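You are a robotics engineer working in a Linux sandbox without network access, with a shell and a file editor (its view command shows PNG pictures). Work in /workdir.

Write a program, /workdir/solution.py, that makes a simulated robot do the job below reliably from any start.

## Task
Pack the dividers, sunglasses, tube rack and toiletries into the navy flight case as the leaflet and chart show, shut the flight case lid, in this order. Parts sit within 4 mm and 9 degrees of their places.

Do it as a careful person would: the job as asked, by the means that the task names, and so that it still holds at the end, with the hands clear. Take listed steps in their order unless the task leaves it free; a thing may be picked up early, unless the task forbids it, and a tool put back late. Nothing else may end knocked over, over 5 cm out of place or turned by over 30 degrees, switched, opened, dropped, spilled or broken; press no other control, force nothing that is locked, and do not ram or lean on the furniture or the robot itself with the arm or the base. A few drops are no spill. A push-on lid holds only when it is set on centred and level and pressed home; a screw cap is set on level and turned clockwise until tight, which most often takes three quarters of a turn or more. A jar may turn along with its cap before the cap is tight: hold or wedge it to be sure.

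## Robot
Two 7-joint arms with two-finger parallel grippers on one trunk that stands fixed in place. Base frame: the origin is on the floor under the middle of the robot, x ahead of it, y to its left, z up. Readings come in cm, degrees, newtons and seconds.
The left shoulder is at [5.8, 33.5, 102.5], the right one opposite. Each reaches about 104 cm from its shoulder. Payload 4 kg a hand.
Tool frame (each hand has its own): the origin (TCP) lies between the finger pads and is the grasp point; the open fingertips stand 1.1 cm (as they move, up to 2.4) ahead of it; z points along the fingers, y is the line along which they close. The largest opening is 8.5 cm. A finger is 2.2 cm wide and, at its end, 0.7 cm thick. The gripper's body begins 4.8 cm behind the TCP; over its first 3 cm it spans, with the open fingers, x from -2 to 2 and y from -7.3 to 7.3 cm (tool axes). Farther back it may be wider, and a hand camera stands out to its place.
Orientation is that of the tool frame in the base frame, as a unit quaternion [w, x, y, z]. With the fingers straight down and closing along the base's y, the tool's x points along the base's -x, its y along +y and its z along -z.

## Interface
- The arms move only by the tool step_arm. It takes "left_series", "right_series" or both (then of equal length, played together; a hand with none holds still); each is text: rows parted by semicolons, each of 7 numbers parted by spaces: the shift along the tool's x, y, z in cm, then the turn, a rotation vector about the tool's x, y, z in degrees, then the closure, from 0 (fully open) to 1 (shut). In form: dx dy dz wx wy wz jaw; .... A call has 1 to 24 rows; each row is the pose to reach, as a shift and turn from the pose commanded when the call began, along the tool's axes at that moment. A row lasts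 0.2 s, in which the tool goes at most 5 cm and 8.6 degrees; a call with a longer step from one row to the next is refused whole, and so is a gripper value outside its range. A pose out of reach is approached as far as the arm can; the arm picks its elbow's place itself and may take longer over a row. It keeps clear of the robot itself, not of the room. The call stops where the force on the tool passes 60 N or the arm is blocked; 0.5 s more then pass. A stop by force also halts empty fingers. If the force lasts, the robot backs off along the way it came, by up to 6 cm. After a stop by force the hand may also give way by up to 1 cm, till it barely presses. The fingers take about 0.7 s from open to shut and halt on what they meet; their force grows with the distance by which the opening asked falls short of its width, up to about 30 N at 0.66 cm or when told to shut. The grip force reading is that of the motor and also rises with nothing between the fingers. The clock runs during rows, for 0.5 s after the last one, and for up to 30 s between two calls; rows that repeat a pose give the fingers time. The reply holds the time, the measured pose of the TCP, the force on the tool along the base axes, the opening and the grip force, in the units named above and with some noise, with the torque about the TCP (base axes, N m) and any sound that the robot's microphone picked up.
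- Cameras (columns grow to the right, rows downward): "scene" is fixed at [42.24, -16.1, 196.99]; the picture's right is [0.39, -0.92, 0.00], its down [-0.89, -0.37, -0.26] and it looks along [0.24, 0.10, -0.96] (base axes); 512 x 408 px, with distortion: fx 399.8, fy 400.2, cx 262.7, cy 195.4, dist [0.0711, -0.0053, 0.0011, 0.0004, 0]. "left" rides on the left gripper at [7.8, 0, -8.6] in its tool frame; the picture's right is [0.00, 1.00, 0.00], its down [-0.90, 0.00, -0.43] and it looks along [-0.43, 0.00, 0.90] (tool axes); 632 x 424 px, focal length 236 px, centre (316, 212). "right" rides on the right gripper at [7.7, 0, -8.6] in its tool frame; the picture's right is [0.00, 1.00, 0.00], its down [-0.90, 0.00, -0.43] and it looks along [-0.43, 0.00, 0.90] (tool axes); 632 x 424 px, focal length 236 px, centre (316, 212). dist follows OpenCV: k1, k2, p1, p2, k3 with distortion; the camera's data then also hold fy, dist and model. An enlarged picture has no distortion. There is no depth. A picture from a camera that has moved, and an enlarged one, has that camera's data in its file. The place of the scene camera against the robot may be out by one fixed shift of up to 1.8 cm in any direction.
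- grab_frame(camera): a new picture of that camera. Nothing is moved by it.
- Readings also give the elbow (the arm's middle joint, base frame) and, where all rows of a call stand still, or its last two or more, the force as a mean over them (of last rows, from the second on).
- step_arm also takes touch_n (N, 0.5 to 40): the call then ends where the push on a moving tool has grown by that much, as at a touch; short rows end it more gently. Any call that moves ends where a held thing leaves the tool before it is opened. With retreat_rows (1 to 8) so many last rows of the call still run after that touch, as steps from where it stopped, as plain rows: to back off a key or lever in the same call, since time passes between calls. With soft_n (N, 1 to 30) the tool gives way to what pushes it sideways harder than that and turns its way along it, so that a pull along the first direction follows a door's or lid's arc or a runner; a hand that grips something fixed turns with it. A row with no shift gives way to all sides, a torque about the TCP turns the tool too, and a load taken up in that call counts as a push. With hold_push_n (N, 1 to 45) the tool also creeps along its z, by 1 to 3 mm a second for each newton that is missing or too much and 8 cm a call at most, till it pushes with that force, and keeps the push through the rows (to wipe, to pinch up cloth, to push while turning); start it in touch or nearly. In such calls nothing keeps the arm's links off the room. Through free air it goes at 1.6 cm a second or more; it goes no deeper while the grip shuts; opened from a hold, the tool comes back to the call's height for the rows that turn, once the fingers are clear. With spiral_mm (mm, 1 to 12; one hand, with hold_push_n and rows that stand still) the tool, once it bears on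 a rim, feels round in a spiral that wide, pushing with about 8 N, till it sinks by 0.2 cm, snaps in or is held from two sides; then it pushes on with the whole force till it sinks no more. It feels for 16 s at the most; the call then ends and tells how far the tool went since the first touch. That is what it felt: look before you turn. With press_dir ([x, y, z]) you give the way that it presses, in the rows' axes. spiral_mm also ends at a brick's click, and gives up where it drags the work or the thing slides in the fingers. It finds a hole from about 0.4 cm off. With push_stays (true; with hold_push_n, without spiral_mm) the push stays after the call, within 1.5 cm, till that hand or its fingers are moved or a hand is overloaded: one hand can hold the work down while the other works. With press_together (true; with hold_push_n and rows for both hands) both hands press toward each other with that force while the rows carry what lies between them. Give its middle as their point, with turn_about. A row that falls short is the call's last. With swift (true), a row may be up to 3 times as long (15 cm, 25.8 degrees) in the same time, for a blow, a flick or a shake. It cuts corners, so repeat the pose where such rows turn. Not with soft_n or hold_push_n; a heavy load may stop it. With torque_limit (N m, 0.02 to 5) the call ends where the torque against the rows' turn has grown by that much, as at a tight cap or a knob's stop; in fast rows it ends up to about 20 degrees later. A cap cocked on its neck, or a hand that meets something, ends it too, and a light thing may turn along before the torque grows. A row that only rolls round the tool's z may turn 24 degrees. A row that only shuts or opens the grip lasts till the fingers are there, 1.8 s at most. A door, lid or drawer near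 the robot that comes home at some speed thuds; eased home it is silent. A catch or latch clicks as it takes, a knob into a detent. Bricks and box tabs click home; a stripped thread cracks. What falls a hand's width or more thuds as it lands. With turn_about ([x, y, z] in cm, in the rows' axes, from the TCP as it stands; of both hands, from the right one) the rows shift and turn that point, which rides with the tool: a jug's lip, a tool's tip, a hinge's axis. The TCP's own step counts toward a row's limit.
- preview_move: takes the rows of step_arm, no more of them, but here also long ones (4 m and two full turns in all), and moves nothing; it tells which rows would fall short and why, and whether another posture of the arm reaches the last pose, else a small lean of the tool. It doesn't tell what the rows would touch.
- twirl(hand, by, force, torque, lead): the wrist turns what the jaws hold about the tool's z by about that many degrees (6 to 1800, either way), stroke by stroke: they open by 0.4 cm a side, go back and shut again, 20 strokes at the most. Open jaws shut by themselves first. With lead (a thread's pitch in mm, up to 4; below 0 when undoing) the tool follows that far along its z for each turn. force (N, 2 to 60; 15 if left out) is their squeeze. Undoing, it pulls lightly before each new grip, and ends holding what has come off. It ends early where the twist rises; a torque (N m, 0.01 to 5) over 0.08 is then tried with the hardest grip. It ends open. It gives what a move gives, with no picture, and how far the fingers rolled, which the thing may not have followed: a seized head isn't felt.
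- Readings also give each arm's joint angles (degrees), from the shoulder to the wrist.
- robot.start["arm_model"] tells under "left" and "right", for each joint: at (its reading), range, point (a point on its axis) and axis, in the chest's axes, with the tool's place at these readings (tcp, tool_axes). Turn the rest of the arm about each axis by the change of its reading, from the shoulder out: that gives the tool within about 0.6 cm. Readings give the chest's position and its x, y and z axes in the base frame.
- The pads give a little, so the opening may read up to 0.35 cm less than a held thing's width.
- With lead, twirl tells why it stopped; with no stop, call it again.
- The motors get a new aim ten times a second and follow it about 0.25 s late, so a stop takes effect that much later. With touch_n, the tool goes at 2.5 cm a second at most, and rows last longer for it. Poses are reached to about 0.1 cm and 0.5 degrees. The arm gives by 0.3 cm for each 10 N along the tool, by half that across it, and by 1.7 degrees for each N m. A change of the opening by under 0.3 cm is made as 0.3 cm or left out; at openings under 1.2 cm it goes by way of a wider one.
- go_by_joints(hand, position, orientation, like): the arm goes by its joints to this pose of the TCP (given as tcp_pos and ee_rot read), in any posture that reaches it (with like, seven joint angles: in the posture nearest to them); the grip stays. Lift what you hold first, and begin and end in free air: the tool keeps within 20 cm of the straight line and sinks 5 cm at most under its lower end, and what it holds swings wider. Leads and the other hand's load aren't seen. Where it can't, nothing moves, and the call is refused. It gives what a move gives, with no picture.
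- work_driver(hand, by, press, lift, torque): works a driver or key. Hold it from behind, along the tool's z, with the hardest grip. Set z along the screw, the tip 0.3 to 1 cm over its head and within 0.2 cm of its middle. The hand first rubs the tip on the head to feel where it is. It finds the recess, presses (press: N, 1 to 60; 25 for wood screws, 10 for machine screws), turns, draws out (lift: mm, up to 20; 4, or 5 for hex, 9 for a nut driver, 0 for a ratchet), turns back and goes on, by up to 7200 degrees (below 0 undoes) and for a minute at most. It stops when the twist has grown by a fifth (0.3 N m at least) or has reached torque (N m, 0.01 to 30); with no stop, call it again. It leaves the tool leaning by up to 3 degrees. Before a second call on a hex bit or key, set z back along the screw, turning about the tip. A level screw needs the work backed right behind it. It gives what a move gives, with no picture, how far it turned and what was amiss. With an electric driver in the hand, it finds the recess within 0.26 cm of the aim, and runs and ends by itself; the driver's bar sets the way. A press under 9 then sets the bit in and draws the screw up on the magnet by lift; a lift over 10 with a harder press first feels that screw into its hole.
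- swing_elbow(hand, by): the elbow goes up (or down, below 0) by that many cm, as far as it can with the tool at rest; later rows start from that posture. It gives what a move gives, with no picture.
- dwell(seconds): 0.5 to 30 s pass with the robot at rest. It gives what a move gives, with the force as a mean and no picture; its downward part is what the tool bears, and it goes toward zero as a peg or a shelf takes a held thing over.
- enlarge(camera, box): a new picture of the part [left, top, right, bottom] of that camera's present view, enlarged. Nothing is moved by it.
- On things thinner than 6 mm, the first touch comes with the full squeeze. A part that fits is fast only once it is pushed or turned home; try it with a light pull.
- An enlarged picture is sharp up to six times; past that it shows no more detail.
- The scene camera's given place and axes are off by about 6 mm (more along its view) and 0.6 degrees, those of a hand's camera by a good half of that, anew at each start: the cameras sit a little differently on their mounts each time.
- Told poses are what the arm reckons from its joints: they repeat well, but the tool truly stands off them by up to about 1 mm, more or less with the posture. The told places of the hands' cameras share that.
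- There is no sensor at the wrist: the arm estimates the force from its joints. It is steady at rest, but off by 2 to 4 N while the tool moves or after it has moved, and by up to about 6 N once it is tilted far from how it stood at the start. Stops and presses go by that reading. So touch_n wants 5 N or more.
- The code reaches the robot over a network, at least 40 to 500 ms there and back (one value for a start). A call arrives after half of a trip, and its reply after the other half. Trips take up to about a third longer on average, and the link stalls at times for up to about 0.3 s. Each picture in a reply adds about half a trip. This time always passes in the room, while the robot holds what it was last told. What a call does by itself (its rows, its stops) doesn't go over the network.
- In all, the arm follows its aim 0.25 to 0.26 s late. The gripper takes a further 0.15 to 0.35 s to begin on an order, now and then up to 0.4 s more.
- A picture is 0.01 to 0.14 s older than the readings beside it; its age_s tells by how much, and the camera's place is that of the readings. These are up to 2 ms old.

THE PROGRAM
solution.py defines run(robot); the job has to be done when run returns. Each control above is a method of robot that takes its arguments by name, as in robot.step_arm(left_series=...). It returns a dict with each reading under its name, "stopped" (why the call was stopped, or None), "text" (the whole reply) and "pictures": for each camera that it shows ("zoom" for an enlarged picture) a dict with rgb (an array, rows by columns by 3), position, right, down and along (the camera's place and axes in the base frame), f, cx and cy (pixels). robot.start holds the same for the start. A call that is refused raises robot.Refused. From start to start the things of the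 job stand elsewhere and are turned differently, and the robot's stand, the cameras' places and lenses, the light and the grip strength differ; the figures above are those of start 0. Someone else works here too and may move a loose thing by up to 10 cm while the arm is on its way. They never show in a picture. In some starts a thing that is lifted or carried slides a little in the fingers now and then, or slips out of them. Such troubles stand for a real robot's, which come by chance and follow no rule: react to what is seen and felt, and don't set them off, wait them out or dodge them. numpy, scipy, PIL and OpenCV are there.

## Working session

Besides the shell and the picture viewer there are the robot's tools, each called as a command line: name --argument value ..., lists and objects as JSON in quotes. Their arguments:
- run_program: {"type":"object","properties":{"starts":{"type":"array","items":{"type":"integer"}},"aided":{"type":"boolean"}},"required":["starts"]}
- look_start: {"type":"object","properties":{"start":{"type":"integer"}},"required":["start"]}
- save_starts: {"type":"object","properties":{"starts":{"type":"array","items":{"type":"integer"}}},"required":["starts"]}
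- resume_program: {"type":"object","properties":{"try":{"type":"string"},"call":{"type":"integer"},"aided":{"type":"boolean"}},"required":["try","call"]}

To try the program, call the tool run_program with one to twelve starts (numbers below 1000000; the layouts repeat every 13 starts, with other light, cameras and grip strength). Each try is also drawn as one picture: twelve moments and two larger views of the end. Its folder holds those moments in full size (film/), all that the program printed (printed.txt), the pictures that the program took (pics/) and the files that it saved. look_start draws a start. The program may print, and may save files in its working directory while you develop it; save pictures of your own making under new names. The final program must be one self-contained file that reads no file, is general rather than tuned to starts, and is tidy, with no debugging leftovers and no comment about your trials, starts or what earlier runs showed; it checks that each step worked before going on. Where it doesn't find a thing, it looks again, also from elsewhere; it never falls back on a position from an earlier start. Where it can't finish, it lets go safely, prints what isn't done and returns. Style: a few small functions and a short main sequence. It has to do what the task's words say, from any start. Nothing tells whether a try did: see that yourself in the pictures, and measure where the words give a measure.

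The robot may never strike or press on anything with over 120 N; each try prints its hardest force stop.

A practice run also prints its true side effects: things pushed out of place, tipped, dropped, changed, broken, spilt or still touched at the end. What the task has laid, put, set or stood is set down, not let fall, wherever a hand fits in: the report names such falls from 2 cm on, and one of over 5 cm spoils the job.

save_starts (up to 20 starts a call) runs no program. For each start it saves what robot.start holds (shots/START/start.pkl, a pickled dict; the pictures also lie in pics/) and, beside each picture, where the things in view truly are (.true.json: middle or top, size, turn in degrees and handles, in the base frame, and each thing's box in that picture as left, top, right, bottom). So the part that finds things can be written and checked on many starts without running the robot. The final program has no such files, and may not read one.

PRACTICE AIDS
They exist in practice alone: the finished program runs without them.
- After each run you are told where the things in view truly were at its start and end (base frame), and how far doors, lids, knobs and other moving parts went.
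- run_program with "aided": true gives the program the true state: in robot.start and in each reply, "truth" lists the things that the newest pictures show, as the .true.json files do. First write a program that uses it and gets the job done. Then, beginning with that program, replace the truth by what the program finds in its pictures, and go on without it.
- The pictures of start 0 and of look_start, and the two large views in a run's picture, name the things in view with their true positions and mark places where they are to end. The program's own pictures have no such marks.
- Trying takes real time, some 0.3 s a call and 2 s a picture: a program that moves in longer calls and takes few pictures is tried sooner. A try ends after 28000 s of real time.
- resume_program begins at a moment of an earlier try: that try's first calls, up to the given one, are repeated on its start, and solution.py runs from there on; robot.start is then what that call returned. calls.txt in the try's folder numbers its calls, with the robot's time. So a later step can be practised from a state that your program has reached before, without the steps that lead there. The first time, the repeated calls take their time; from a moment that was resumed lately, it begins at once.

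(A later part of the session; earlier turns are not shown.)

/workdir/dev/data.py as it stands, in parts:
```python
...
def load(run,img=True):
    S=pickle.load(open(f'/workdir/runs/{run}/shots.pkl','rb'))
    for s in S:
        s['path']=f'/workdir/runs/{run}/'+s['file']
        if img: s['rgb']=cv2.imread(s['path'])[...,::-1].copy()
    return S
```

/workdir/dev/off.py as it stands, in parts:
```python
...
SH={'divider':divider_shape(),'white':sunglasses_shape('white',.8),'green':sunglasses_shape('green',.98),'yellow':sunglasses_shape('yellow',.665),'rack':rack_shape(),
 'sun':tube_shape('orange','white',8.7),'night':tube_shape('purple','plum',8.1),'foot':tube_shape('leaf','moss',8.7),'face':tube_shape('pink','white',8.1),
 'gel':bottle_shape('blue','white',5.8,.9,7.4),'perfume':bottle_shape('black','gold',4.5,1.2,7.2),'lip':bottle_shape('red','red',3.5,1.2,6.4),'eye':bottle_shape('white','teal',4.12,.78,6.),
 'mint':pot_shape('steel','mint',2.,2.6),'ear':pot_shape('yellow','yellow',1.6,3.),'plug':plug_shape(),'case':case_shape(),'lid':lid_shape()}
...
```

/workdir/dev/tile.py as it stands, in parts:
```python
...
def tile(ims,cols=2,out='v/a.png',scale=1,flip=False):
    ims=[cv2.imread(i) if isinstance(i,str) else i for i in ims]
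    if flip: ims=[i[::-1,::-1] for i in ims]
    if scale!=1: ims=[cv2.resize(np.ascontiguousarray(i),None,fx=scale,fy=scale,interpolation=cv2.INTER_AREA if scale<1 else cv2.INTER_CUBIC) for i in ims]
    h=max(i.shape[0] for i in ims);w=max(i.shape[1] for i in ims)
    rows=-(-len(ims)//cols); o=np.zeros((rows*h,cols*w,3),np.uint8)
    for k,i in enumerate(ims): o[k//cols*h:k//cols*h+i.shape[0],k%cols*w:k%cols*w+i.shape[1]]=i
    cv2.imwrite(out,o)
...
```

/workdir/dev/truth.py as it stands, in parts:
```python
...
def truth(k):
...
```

```bash
cd /workdir; cat dev/k2.py dev/base.py solution.py dev/truth.py dev/viz.py dev/t_gt.py dev/t_lab.py dev/t_em.py dev/t_pad.py
```

```text
from base import *
from meas import pose
UPPER,FORE,HAND=42.08,31.43,30.95
SIGN={'left':np.array([-1,1,1,1,1,1,1]),'right':np.array([1,1,-1,1,-1,1,-1])}
SH={'left':np.array([6,33,102.48]),'right':np.array([6,-33,102.48])}
LIM=np.array([175,126,175,145,175,117,175]); T0=np.diag([-1.,-1,1])
def rz(a): c,s=np.cos(a),np.sin(a); return np.array([[c,-s,0],[s,c,0],[0,0,1]])
def ry(a): c,s=np.cos(a),np.sin(a); return np.array([[c,0,s],[0,1,0],[-s,0,c]])
def forward(side,q):
    t=np.radians(q*SIGN[side]); A=rz(t[0])@ry(t[1]); B=A@rz(t[2])@ry(t[3]); C=B@rz(t[4])@ry(t[5])@rz(t[6])@T0
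    return pose(SH[side]+UPPER*A[:,2]+FORE*B[:,2]+HAND*C[:,2],C)
def postures(side,T):
    w=T[:3,3]-HAND*T[:3,2]-SH[side]; d=np.linalg.norm(w)
    if not 28<d<73: return
    n=w/d; a=(UPPER**2-FORE**2+d*d)/(2*d); up=np.array([0,0,1.])-n*n[2]; up/=np.linalg.norm(up); out=np.cross(up,n)*np.sign(SH[side][1])
    for sw in (25,40,12,55):
        e=n*a+np.sqrt(UPPER**2-a*a)*(np.cos(np.radians(sw))*up+np.sin(np.radians(sw))*out)
        t=[np.arctan2(e[1],e[0]),np.arccos(e[2]/UPPER)]; A=rz(t[0])@ry(t[1]); f=A.T@(w-e)/FORE
        t+=[np.arctan2(f[1],f[0]),np.arccos(f[2])]; M=(A@rz(t[2])@ry(t[3])).T@T[:3,:3]@T0
        for s in (1,-1):
            q=np.degrees(t+[np.arctan2(s*M[1,2],s*M[0,2]),s*np.arccos(M[2,2]),np.arctan2(s*M[2,1],-s*M[2,0])])*SIGN[side]
            if (abs(q)<LIM-8).all() and abs(q[5])>12 and abs(q[4])<130: yield q
def posture(side,T): return next(postures(side,T),None)
def jump(a,T,verbose=False):
    q1=posture(a.side,T); q0=np.array(a.last[a.side+'_joint angles']); n=int(np.ceil(abs(q1-q0).max()/70))
    for k in range(1,n+1):
        q=q0+(q1-q0)*k/n; M=T if k==n else forward(a.side,q)
        r=a.robot.go_by_joints(hand=a.side,position=list(M[:3,3]),orientation=quat_of(M[:3,:3]),like=list(q))
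        if verbose: print(q,np.array(r[a.side+'_joint angles'])-q,np.array(r[a.side+'_tcp_pos'])-M[:3,3],r['time'],r['stopped'])
    a.last=r; a.p=T[:3,3].copy(); a.R=T[:3,:3].copy(); return r
import os, pickle, sys, time
import numpy as np, cv2
from scipy.spatial.transform import Rotation as Rot

def rot_of(q): return Rot.from_quat([q[1],q[2],q[3],q[0]]).as_matrix()
def quat_of(R):
    q=Rot.from_matrix(R).as_quat(); return [q[3],q[0],q[1],q[2]]
DOWN=np.diag([-1.,1,-1])
def Rz(a): return Rot.from_euler('z',a,degrees=True).as_matrix()
def Ry(a): return Rot.from_euler('y',a,degrees=True).as_matrix()
def Rx(a): return Rot.from_euler('x',a,degrees=True).as_matrix()
class Arm:
    def __init__(s,robot,side):
        s.robot=robot; s.side=side; s.last=robot.start
        s.p=np.array(robot.start[side+'_tcp_pos']); s.R=rot_of(robot.start[side+'_ee_rot']); s.jaw=1-min(robot.start[side+'_width'],8.5)/8.5
    def go(s,p=None,R=None,jaw=None,step=4.5,**kw):
        p=s.p if p is None else np.array(p,float); R=s.R if R is None else R
        if jaw is not None: s.jaw=jaw
        while True:
            d=s.R.T@(p-s.p); w=Rot.from_matrix(s.R.T@R).as_rotvec(degrees=True)
            n=int(max(1,np.ceil(np.linalg.norm(d)/step),np.ceil(np.linalg.norm(w)/8)))
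            m=min(n,24)
            rows=';'.join(' '.join('%.4f'%v for v in [*(d*k/n),*(w*k/n),s.jaw]) for k in range(1,m+1))
            r=s.robot.step_arm(**{s.side+'_series':rows},**kw); s.last=r
            s.p=s.p+s.R@d*m/n; s.R=s.R@Rot.from_rotvec(w*m/n,degrees=True).as_matrix()
            if r['stopped']:
                print('STOP',r['stopped']); s.p=np.array(r[s.side+'_tcp_pos']); s.R=rot_of(r[s.side+'_ee_rot']); return r
            if m==n: return r
def save(name,pic):
    cv2.imwrite(name+'.png',pic['rgb'][...,::-1]); pickle.dump(pic,open(name+'.pkl','wb'))
CAM_R=np.array([[0,-.9026,-.4305],[1,0,0],[0,-.4305,.9026]]); CAM_P=np.array([7.75,0,-8.6])
def tool_R(tilt,az,roll):
    """tool z tilted from straight down toward azimuth az; tool x roughly toward azimuth roll"""
    return Rz(az)@Ry(-tilt)@Rz(roll-az)@np.diag([1.,-1,-1])
def cam_pose(p,R): return p+R@CAM_P,R@CAM_R
def reach(side,p,R):
    S=np.array([6,33 if side=='left' else -33,102.48]); W=p-30.95*R[:,2]; d=np.linalg.norm(W-S)
    if d>73.3 or d<26: return None
    n=(W-S)/d; a=(42.08**2-31.43**2+d*d)/(2*d); up=np.array([0,0,1.])-n*n[2]; up/=np.linalg.norm(up)
    E=S+n*a+up*np.sqrt(42.08**2-a*a); f=(W-E)/31.43
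    j6=np.degrees(np.arccos(f@R[:,2])); ax=np.cross(f,R[:,2]); 
    j7=np.degrees(np.arctan2(np.cross(ax,-R[:,1])@R[:,2],ax@-R[:,1]))
    return d,j6,j7
def project(pic,X):
    d=np.asarray(X,float)-pic['position']; z=d@pic['along']
    return np.stack([pic['cx']+pic['f']*(d@pic['right'])/z,pic['cy']+pic['f']*(d@pic['down'])/z],-1)
class Shots:
    def __init__(s,robot): s.robot=robot; s.all=[]
    def keep(s,pic,side,name,arm):
        d={k:v for k,v in pic.items() if k!='rgb'}; d.update(side=side,name=name,file='s%03d.png'%len(s.all),reading={k:v for k,v in arm.last.items() if k.startswith(side)})
        cv2.imwrite(d['file'],pic['rgb'][...,::-1]); s.all.append(d); pickle.dump(s.all,open('shots.pkl','wb'))
    def full(s,arm,name='full'):
        r=s.robot.grab_frame(camera=arm.side); s.pic=r['pictures'][arm.side]; s.keep(s.pic,arm.side,name,arm); s.truth=r.get('truth'); return r
    def at(s,arm,X,size,name):
        c=project(s.pic,X); dist=(np.array(X)-s.pic['position'])@s.pic['along']
        if dist<3 or not (20<c[0]<612 and 10<c[1]<400): return
        k=float(np.clip(424/(size*236/dist),1.3,6)); s.box(arm,c,k,name)
    def box(s,arm,c,k,name):
        w,h=632/k/2,424/k/2; c=[np.clip(c[0],w,632-w),np.clip(c[1],h,424-h)]
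        r=s.robot.enlarge(camera=arm.side,box=[c[0]-w,c[1]-h,c[0]+w,c[1]+h]); s.keep(r['pictures']['zoom'],arm.side,name,arm)
FLIP=np.diag([1.,-1,-1])
def split(side,p,R):
    z=R[:,2]; ax=np.cross([0,0,-1.],z); ang=np.arctan2(np.linalg.norm(ax),-z[2]); sw=ax/(np.linalg.norm(ax)+1e-12)*ang
    T=Rot.from_rotvec(-sw).as_matrix()@R; roll=np.degrees(np.arctan2(T[1,0],T[0,0]))
    W=p-30.95*z; az=np.degrees(np.arctan2(W[1]-(33 if side=='left' else -33),W[0]-6))
    return sw,(roll-az+180)%360-180+az
def go(s,p=None,R=None,jaw=None,step=4.5,**kw):
    p=s.p if p is None else np.array(p,float); R=s.R if R is None else R
    if jaw is not None: s.jaw=jaw
    s0,r0=split(s.side,s.p,s.R); s1,r1=split(s.side,p,R)
    n=int(max(1,np.ceil(np.linalg.norm(p-s.p)/step),np.ceil((np.degrees(np.linalg.norm(s1-s0))+abs(r1-r0))/8)))
    path=[(s.p+(p-s.p)*t,Rot.from_rotvec(s0+(s1-s0)*t).as_matrix()@Rz(r0+(r1-r0)*t)@FLIP) for t in np.arange(1,n+1)/n]
    for i in range(0,n,20):
        rows=';'.join(' '.join('%.4f'%v for v in [*(s.R.T@(q-s.p)),*Rot.from_matrix(s.R.T@M).as_rotvec(degrees=True),s.jaw]) for q,M in path[i:i+20])
        r=s.robot.step_arm(**{s.side+'_series':rows},**kw); s.last=r
        s.p,s.R=path[i:i+20][-1]
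        if r['stopped'] or 'out of reach' in r['text']:
            print('STOP',r['stopped'],[l for l in r['text'].split('\n') if 'reach' in l]); s.p=np.array(r[s.side+'_tcp_pos']); s.R=rot_of(r[s.side+'_ee_rot']); return r
    return r
Arm.go=go
import sys; sys.path.insert(0,'/workdir/dev')
from k2 import *
np.set_printoptions(precision=2,suppress=True,linewidth=170)
def run(robot):
    t0=time.time()
    A={'left':Arm(robot,'left'),'right':Arm(robot,'right')}; S=Shots(robot)
    for side,s in (('left',1),('right',-1)):
        a=A[side]
        for k,(x,y,z,t,az,ro) in enumerate([(53,36,103,33,-10,-10),(52,8,103,31,-15,0),(72,30,106,28,-10,-20)]):
            r=jump(a,pose([x,y*s,z],tool_R(t,az*s,ro*s)))
            S.full(a,'full')
            for c in ([158,106],[474,106],[316,300]): S.box(a,c,2,'tile')
        jump(a,pose([46,30*s,102],tool_R(55,-50*s,-50*s)))
        S.full(a,'full'); S.at(a,[70,0,78],34,'case')
        a.go(jaw=0.72); a.go(); S.full(a,'full'); S.box(a,[316,265],4,'pads'); a.go(jaw=0)
    print('real',round(time.time()-t0))
import json,glob,numpy as np
RUNS={0:'010_start13',1:'009_start1',10:'010_start23',**{k:'010_start%d'%k for k in (2,3,4,5,6,7,8,9,11,12)}}
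SHORT={'tan divider':'divider','folded white sunglasses':'white','folded green sunglasses':'green','folded yellow sunglasses':'yellow','cream tube rack':'rack','sun cream tube':'sun','night cream tube':'night','foot cream tube':'foot','face wash tube':'face','hand gel bottle':'gel','perfume roller':'perfume','lip balm stick':'lip','eye drop bottle':'eye','mint tin':'mint','earplug pot':'ear'}
def truth(k):
    out=[]
    for f in glob.glob(f'/workdir/shots/{k%13}/pics/*.true.json'):
        for t in json.load(open(f))['things']:
            t['short']=SHORT.get(t['name'],t['name'])
            if not any(o['name']==t['name'] and np.linalg.norm(np.subtract(o['centre'],t['centre']))<.5 for o in out): out.append(t)
    if k%13==3 and not any(t['short']=='rack' for t in out): out.append(dict(short='rack',name='cream tube rack',centre=[94.6,-3.2,76],yaw=51,tilt=0,size=[9.8,18.2,4]))
    if k%13==10 and not any(t['short']=='lip' for t in out): out.append(dict(short='lip',name='lip balm stick',centre=[94.2,-8.6,77.2],yaw=0,tilt=0,size=[2.4,2.4,6.4]))
    return out
import cv2,numpy as np,itertools,pickle,sys,time
from tile import tile
from data import load
np.set_printoptions(precision=2,suppress=True,linewidth=170)
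from scipy.spatial.transform import Rotation as Rot
def rot_of(q): return Rot.from_quat([q[1],q[2],q[3],q[0]]).as_matrix()
def proj(s,X):
    d=np.asarray(X,float)-s['position']; z=np.maximum(d@s['along'],.2)
    return np.stack([s['cx']+s['f']*(d@s['right'])/z,s['cy']+s['f']*(d@s['down'])/z],-1)
def outline(im,pr,body,col=(0,0,255)):
    for b in body:
        if b[4,1]==0: a=np.arange(24)*np.pi/12; P=np.array([(b[4,0]*np.cos(t),b[4,0]*np.sin(t),z*b[4,2]) for t in a for z in(1,-1)])
        else: P=np.array(list(itertools.product((1,-1),repeat=3)))*b[4]
        h=cv2.convexHull(((pr(P@b[:3]+b[3])-.5)*16).astype(np.int32)); cv2.polylines(im,[h],True,col,1,cv2.LINE_AA,4)
from off import *
cases=pickle.load(open('cases.pkl','rb')); out={}
for k,run in sorted(RUNS.items()):
    V,M=views_of(run); W=[v for v in V if v.name in('tile','case')]
    P=[]
    for t in truth(k):
        if t['tilt']<2.5: p=Placed(true_pose(t),SH[t['short']]); p.name=t['short']; P.append(p)
    x,y=cases[k][0][:2,3]; C=Placed(pose([round(x/5-.6)*5+3,y,74]),SH['case']); L=Placed(lid_pose(C.pose,100),SH['lid']); occ=np.concatenate([C.body,L.body])
    cam={**{m:[.3]*3+[.4]*3 for m in M.values()},**{v.stand:[.05]*3+[.06]*3 for v in W}}
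    fit(P,W,cam,[.4,.4,.3,.3,.2,.2],occ)
    r=fit(P,W,{**cam,**{p:[.03,.03,.03,.1,.1,.5] for p in P}},[.15,.1,.1],occ)
    best=None
    for dx,dy in((0,0),(0,.5),(0,-.5)):
        C.pose=pose([round(x/5-.6)*5+3+dx,y+dy,74]); q=fit([C],W,{C:[1,1,.001,.001,.001,3]},[.5,.4,.3,.2,.15,.1,.1],NONE)[C][0]
        if best is None or q>best[0]: best=(q,C.pose)
    C.pose=best[1]; L.pose=lid_pose(C.pose,100)
    print(k,eul(C.pose)[[0,1,5]],round(best[0],2),*[offset(CAMERA,m.pose) for m in M.values()],round(np.mean([q[0] for q in r.values()]),2))
    out[k]=dict(case=C.pose,mounts={s:m.pose for s,m in M.items()},stands=[v.stand.pose for v in V],parts=[(p.name,p.pose) for p in P])
pickle.dump(out,open('gt.pkl','wb'))
from off import *
import collections
D=collections.defaultdict(list); rng=np.random.default_rng(0)
for k in sorted(RUNS):
    V,M,P,C,L=load_gt(k); Tr=truth(k)
    for v in V:
        if v.name not in('tile','case'): continue
        lab,own=labels(P+[C,L],v); sh=shades(v.rgb)-v.mount.wood
        def add(n,m,cap=300):
            x=sh[m]; D[n].append(x[rng.permutation(len(x))[:cap]])
        for c in np.unique(lab[lab>=0]):
            add(COLOURS[c],cv2.erode((lab==c).astype(np.uint8),np.ones((3,3) if COLOURS[c] not in('navy','lining') else (9,9)))>0)
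        x,y=np.meshgrid(np.arange(632),np.arange(424)); r=v.rays(np.c_[x.ravel(),y.ravel()]+.5); e=v.camera[:3,3]; X=(e+r*((74-e[2])/np.minimum(r[:,2],-1e-3))[:,None]).reshape(424,632,3)
        fre=cv2.erode((lab==-1).astype(np.uint8),np.ones((7,7)))>0; cy=C.pose[1,3]
        ok=fre&(X[...,0]>49)&(X[...,0]<88)&(X[...,1]>-50)&(X[...,1]<cy+12)
        near=cv2.dilate((lab>=0).astype(np.uint8),np.ones((31,31)))>0
        add('wood',ok&~near); add('shade',ok&near)
        add('tray',fre&(X[...,0]>56)&(X[...,0]<78)&(X[...,1]>cy+20)&(X[...,1]<cy+32))
        add('paper',fre&(X[...,0]>102)&(X[...,0]<130)&(X[...,1]>cy+20)&(X[...,1]<cy+50)&(v.name=='tile'))
pickle.dump({n:np.vstack(x) for n,x in D.items()},open('samples.pkl','wb'))
print({n:sum(map(len,x)) for n,x in D.items()})
from viz import *
D=pickle.load(open('samples.pkl','rb')); rng=np.random.default_rng(0)
if 'grey' not in D: D['grey']=rng.normal(size=(3000,3))*[.04,.07,.3]+[-.29,.47,-.35]
keep={'tray':lambda x:(x[:,2]<-.3)&(abs(x[:,0])<.2)&(x[:,1]>.05-.0)&(x[:,1]<.45),'paper':lambda x:(x[:,2]>-.4)&(x[:,0]<-.1)&(x[:,0]>-.33)&(x[:,1]>.1),
 'wood':lambda x:(abs(x[:,0])<.12)&(abs(x[:,1])<.3),'shade':lambda x:(abs(x[:,0]-.03)<.14)&(abs(x[:,1])<.35)&(x[:,2]<-.1),
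 'orange':lambda x:x[:,1]<-.3,'yellow':lambda x:x[:,1]<-.3,'leaf':lambda x:x[:,0]<-.3,'green':lambda x:x[:,0]<-.4,'mint':lambda x:x[:,0]<-.5,'teal':lambda x:x[:,0]<-.5,'blue':lambda x:x[:,0]<-.42,'purple':lambda x:x[:,1]>.5,'red':lambda x:x[:,0]>.4,
 'black':lambda x:x[:,2]<-.7,'white':lambda x:(x[:,2]>-.8)&(x[:,0]<-.07),'navy':lambda x:(x[:,0]<-.25),'moss':lambda x:x[:,0]<-.2,'gold':lambda x:x[:,1]<-.12}
out=[];ims=[]
for n,x in D.items():
    x0=x[rng.permutation(len(x))[:8000]]; x=x0[keep[n](x0)] if n in keep else x0
    mu=np.median(x,0); S=np.cov(x.T)
    for it in range(40):
        d=x-mu; m=(d@np.linalg.inv(S)*d).sum(1); w=(4+3)/(4+m); mu=w@x/w.sum(); S=(d*w[:,None]).T@d/len(x)+np.diag([.012,.02,.03])**2*.5
    S=S*1.25; out.append((n,{'wood':6,'shade':3,'tray':1.5,'navy':2,'lining':1.5,'paper':1.,'black':1.5,'steel':.3}.get(n,1),mu,S))
    sd=np.sqrt(np.diag(S)); C=S/np.outer(sd,sd); print('%7s'%n,mu,sd,C[[0,0,1],[1,2,2]],round(len(x)/len(x0),2))
    im=np.full((230,380,3),255,np.uint8); A=lambda p:(int(120+p[0]*75),int(100-p[1]*75)); B=lambda p:(int(340+p[2]*50),int(100-p[1]*75))
    cv2.line(im,(120,0),(120,230),(0,0,0));cv2.line(im,(340,0),(340,230),(0,0,0));cv2.line(im,(0,100),(380,100),(0,0,0))
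    for p in x0[:2500]: im[np.clip(A(p)[1],0,229),np.clip(A(p)[0],0,379)]=(200,80,0); im[np.clip(B(p)[1],0,229),np.clip(B(p)[0],0,379)]=(200,80,0)
    t=np.linspace(0,6.3,40); u=np.c_[np.cos(t),np.sin(t)]*2.5
    for ix,F in(([0,1],A),([2,1],B)):
        P=np.zeros((40,3)); P[:,ix]=mu[ix]+u@np.linalg.cholesky(S[np.ix_(ix,ix)]).T; cv2.polylines(im,[np.array([F(p) for p in P])],True,(0,0,255))
    cv2.putText(im,n,(5,20),0,.7,(0,0,0),2); ims.append(im)
pickle.dump(out,open('colours.pkl','wb')); tile(ims,5,'../v/a.png')
from off import *
import b_shapes
ims=[]; res=[]
if len(sys.argv)>1: b_shapes.PAD[:]=map(float,sys.argv[1:])
for k in sorted(RUNS):
    V,M,P,C,L=load_gt(k); row=[]
    for v in V:
        if v.name!='pads': continue
        m=v.mount; gt=m.pose; v.hands=NONE; p=Placed(v.stand.pose,pads_shape(v.stand.width)); m.pose=CAMERA.copy()
        r=fit([p],[v],{m:[.4]*3+[.3]*3},[.6,.6,.4,.4,.3,.2,.1,.05,.05,.03],NONE)[p]
        # error of the grasp point as seen
        e=apply(gt@inv(m.pose),[0,0,1.]) -[0,0,1.]; row.append(np.r_[v.stand.width,offset(CAMERA,m.pose)[:3],e,r[0]]); ims.append(draw([p],v))
    print(k,*row); res+=row
res=np.array(res); print(np.median(res,0),res.std(0))
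tile([i[40:300,100:530] for i in ims[:12]],4,'../v/a.png')
```

View /workdir/start0/pics/000_scene.png

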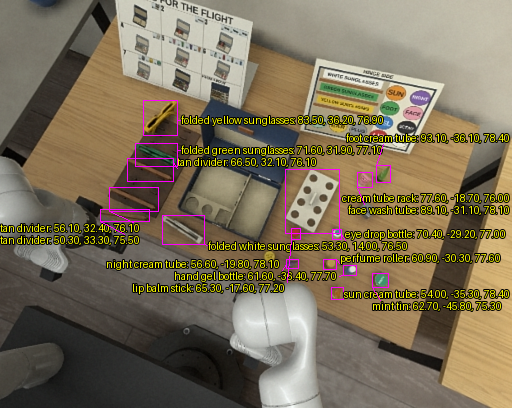

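```bash
cd /workdir/dev; cat > t_list.py <<'E'
from off import *
g=pickle.load(open('gt.pkl','rb'))
for k in range(13):
    print(k,'case',np.round(g[k]['case'][:2,3]),' '.join('%s(%.0f,%.0f,%.1f|%d%s)'%(t['short'][:4],t['centre'][0],t['centre'][1],t['centre'][2]-t['size'][2]/2,t['yaw'],'' if t['tilt']<2.5 else ' t%d'%t['tilt']) for t in sorted(truth(k),key=lambda t:t['short']) if t['short'] in SH))
print([ (t['name'],t['centre'],t['size']) for t in truth(0) if t['short'] not in SH])
E
python t_list.py; cat data.py tile.py
```

```text
0 case [68.  5.] divi(56,32,74.6|-92) divi(50,33,74.0|104) divi(66,32,74.6|-92) eye(70,-29,74.0|-74) face(89,-31,74.0|69) foot(93,-36,74.1|-179) gel(62,-36,74.0|165) gree(72,32,74.6|-92) lip(65,-18,74.0|-99) mint(63,-46,74.0|-16) nigh(57,-20,74.0|118) perf(61,-30,74.0|24) rack(78,-19,74.0|-95) sun(54,-35,74.1|4) whit(53,14,74.0|-99) yell(84,36,74.4|163 t7)
1 case [68. 15.] divi(57,47,74.6|-96) divi(62,46,74.6|-96) divi(67,46,74.6|-96) eye(76,-36,74.0|-83) face(66,-27,74.0|156) foot(88,-9,74.1|21) gel(60,-18,74.0|128) gree(52,25,74.0|-63) lip(80,-25,74.0|-101) mint(54,8,74.0|1) nigh(75,-20,74.0|-128) perf(68,-18,74.0|-15) rack(75,-7,74.0|-92) sun(81,-16,74.1|100) whit(77,36,74.4|16 t8) yell(88,46,72.5|81 t90)
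2 case [73. 15.] divi(60,41,74.6|-90) divi(66,41,74.6|-90) divi(56,44,74.0|-94) eye(59,21,74.0|159) face(66,-20,74.0|16) foot(91,-10,74.1|43) gel(85,-25,74.0|52) gree(76,41,74.6|-90) lip(58,-3,74.0|-30) mint(59,-10,74.0|-33) nigh(71,-36,74.0|1) perf(65,-4,74.0|-162) rack(78,-7,74.0|-90) sun(75,-25,74.1|-78) whit(72,45,74.6|-95) yell(90,39,74.4|132 t7)
3 case [68. -0.] divi(49,23,74.0|-90) divi(60,30,74.6|-92) divi(65,30,74.6|-92) ear(54,-12,74.0|60) eye(54,-26,74.0|72) face(52,-35,74.0|-19) foot(79,-37,74.1|-23) gel(63,-36,74.0|-175) gree(70,29,74.6|-92) lip(79,-29,74.0|-60) mint(75,-18,74.0|-32) nigh(58,-39,74.0|80) perf(66,-30,74.0|74) rack(95,-3,74.0|51) sun(60,-30,74.1|112) whit(75,29,74.6|-92) yell(85,26,73.2|-86 t120)
4 case [68. 10.] divi(51,27,74.4|-103 t8) divi(91,37,74.0|99) divi(65,35,74.6|-87) eye(78,-30,74.0|123) face(70,-34,74.0|1) foot(55,-8,74.1|-91) gel(53,5,74.0|-69) gree(70,35,74.6|-87) lip(63,-42,74.0|-1) mint(57,-32,74.0|-101) nigh(74,-21,74.0|-9) perf(57,-16,74.0|90) rack(74,-11,74.0|-84) sun(50,-33,74.1|61) whit(76,35,74.6|-87) yell(87,31,72.5|-80 t90)
5 case [68.  5.] divi(57,31,74.6|-88) divi(64,30,74.6|-90) divi(50,40,74.0|-99) eye(86,-29,74.0|6) face(64,-33,74.0|-46) foot(78,-26,74.1|-14) gel(76,-31,74.0|-149) gree(70,46,74.0|-22) lip(76,-40,74.0|-82) mint(60,-25,74.0|-179) nigh(68,-39,74.0|100) perf(90,-17,74.0|-55) rack(73,-17,74.0|-90) sun(56,-14,74.1|12) whit(77,31,74.6|-88) yell(84,35,74.6|89)
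6 case [68.  5.] divi(54,11,74.0|-85) divi(53,44,74.0|51) divi(66,33,74.6|-98) eye(90,-45,74.0|61) face(82,-38,74.0|-58) foot(84,-18,74.1|-77) gel(70,-41,74.0|-85) gree(73,32,74.6|-98) lip(66,-35,74.0|-36) mint(57,-22,74.0|-131) nigh(52,-4,74.0|58) perf(71,-28,74.0|115) rack(71,-18,74.0|-90) sun(61,-35,74.1|51) whit(76,32,74.6|-98) yell(86,36,74.4|-59 t4)
7 case [68.  5.] divi(52,38,74.5|59 t7) divi(71,23,74.0|-180) divi(66,35,74.6|-87) eye(55,-26,74.0|-110) face(84,-25,74.0|16) foot(70,-35,74.1|133) gel(61,-27,74.0|-23) gree(71,35,74.6|-87) lip(75,-37,74.0|18) mint(55,-17,74.0|61) nigh(68,-27,74.0|162) perf(59,-33,74.0|83) rack(71,-16,74.0|-87) sun(68,-46,74.1|-135) whit(76,36,74.6|-87) yell(88,41,72.9|59 t93)
8 case [68.  0.] divi(54,28,74.6|-91) divi(59,28,74.6|-91) divi(58,17,74.0|3) eye(54,-6,74.0|-117) face(72,-52,74.0|85) foot(87,-31,74.1|-78) gel(52,-16,74.0|-25) gree(69,28,74.6|-91) lip(64,-49,74.0|114) mint(57,-28,74.0|-98) nigh(70,-44,74.0|-61) perf(86,-38,74.0|157) rack(74,-21,74.0|-92) sun(62,-42,74.1|-147) whit(87,25,74.0|-111) yell(76,34,74.6|-92)
9 case [68.  5.] divi(55,32,74.6|-90) divi(60,40,74.6|90) divi(51,28,74.0|-93) eye(53,-42,74.0|-69) face(74,-35,74.0|122) foot(69,-35,74.1|107) gel(84,-39,74.0|-4) gree(73,42,74.3|133 t4) lip(90,-17,74.0|0) mint(54,-24,74.0|-105) nigh(70,-29,74.0|82) perf(65,-41,74.0|-2) rack(72,-18,74.0|99) sun(54,-14,74.1|126) whit(76,27,74.6|-83) yell(89,26,74.0|-95)
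10 case [68. -0.] divi(52,30,74.6|61 t8) divi(60,27,74.6|-90) divi(55,9,74.0|90) ear(57,-39,74.0|125) eye(59,-27,74.0|-164) face(85,-40,74.0|-136) foot(66,-49,74.1|-140) gel(86,-47,74.0|-166) gree(70,24,74.6|95) lip(94,-9,74.0|0) mint(75,-37,74.0|-5) nigh(56,-32,74.0|52) perf(72,-50,74.0|46) rack(74,-25,74.0|-90) sun(68,-42,74.1|26) whit(72,41,74.0|-12) yell(90,22,74.0|55)
11 case [68. 10.] divi(56,41,74.6|-91) divi(51,42,74.0|96) divi(66,41,74.6|-91) eye(66,-28,74.0|104) face(55,-20,74.0|-133) foot(77,-34,74.1|-63) gel(64,-13,74.0|171) gree(72,43,74.6|-97) lip(72,-29,74.0|137) mint(53,-9,74.0|78) nigh(71,-35,74.0|-83) perf(66,-23,74.0|28) rack(82,-13,74.0|92) sun(84,-25,74.1|52) whit(77,41,74.6|-91) yell(82,41,74.6|-91)
12 case [68. -5.] divi(55,20,74.6|-79) divi(60,21,74.6|-79) divi(66,19,74.6|101) eye(64,-45,74.0|175) face(92,-18,74.0|-57) foot(77,-52,74.1|-153) gel(50,-38,74.0|-3) gree(73,19,74.6|-77) lip(65,-39,74.0|40) mint(77,-42,74.0|-55) nigh(53,-27,74.0|179) perf(59,-29,74.0|-167) rack(73,-29,74.0|-88) sun(63,-51,74.1|60) whit(76,24,74.6|-79) yell(88,28,72.9|61 t93)
[]
import pickle,cv2,numpy as np
def load(run,img=True):
    S=pickle.load(open(f'/workdir/runs/{run}/shots.pkl','rb'))
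    for s in S:
        s['path']=f'/workdir/runs/{run}/'+s['file']
        if img: s['rgb']=cv2.imread(s['path'])[...,::-1].copy()
    return S
import cv2,numpy as np,sys
def tile(ims,cols=2,out='v/a.png',scale=1,flip=False):
    ims=[cv2.imread(i) if isinstance(i,str) else i for i in ims]
    if flip: ims=[i[::-1,::-1] for i in ims]
    if scale!=1: ims=[cv2.resize(np.ascontiguousarray(i),None,fx=scale,fy=scale,interpolation=cv2.INTER_AREA if scale<1 else cv2.INTER_CUBIC) for i in ims]
    h=max(i.shape[0] for i in ims);w=max(i.shape[1] for i in ims)
    rows=-(-len(ims)//cols); o=np.zeros((rows*h,cols*w,3),np.uint8)
    for k,i in enumerate(ims): o[k//cols*h:k//cols*h+i.shape[0],k%cols*w:k%cols*w+i.shape[1]]=i
    cv2.imwrite(out,o)
if __name__=='__main__':
    a=sys.argv[1:]; tile(a[4:],int(a[1]),a[0],float(a[2]),a[3]=='1')
```

```bash
cd /workdir/dev; cat > t_show.py <<'E'
from off import *
ims=[]
for k in (0,3,4,12):
    S=[s for s in load(RUNS[k]) if s['name']=='full']
    ims+=[S[i]['rgb'][...,::-1] for i in (0,1,5)]
tile(ims,3,'../v/a.png')
E
python t_show.py
```

```text
(no output)
```

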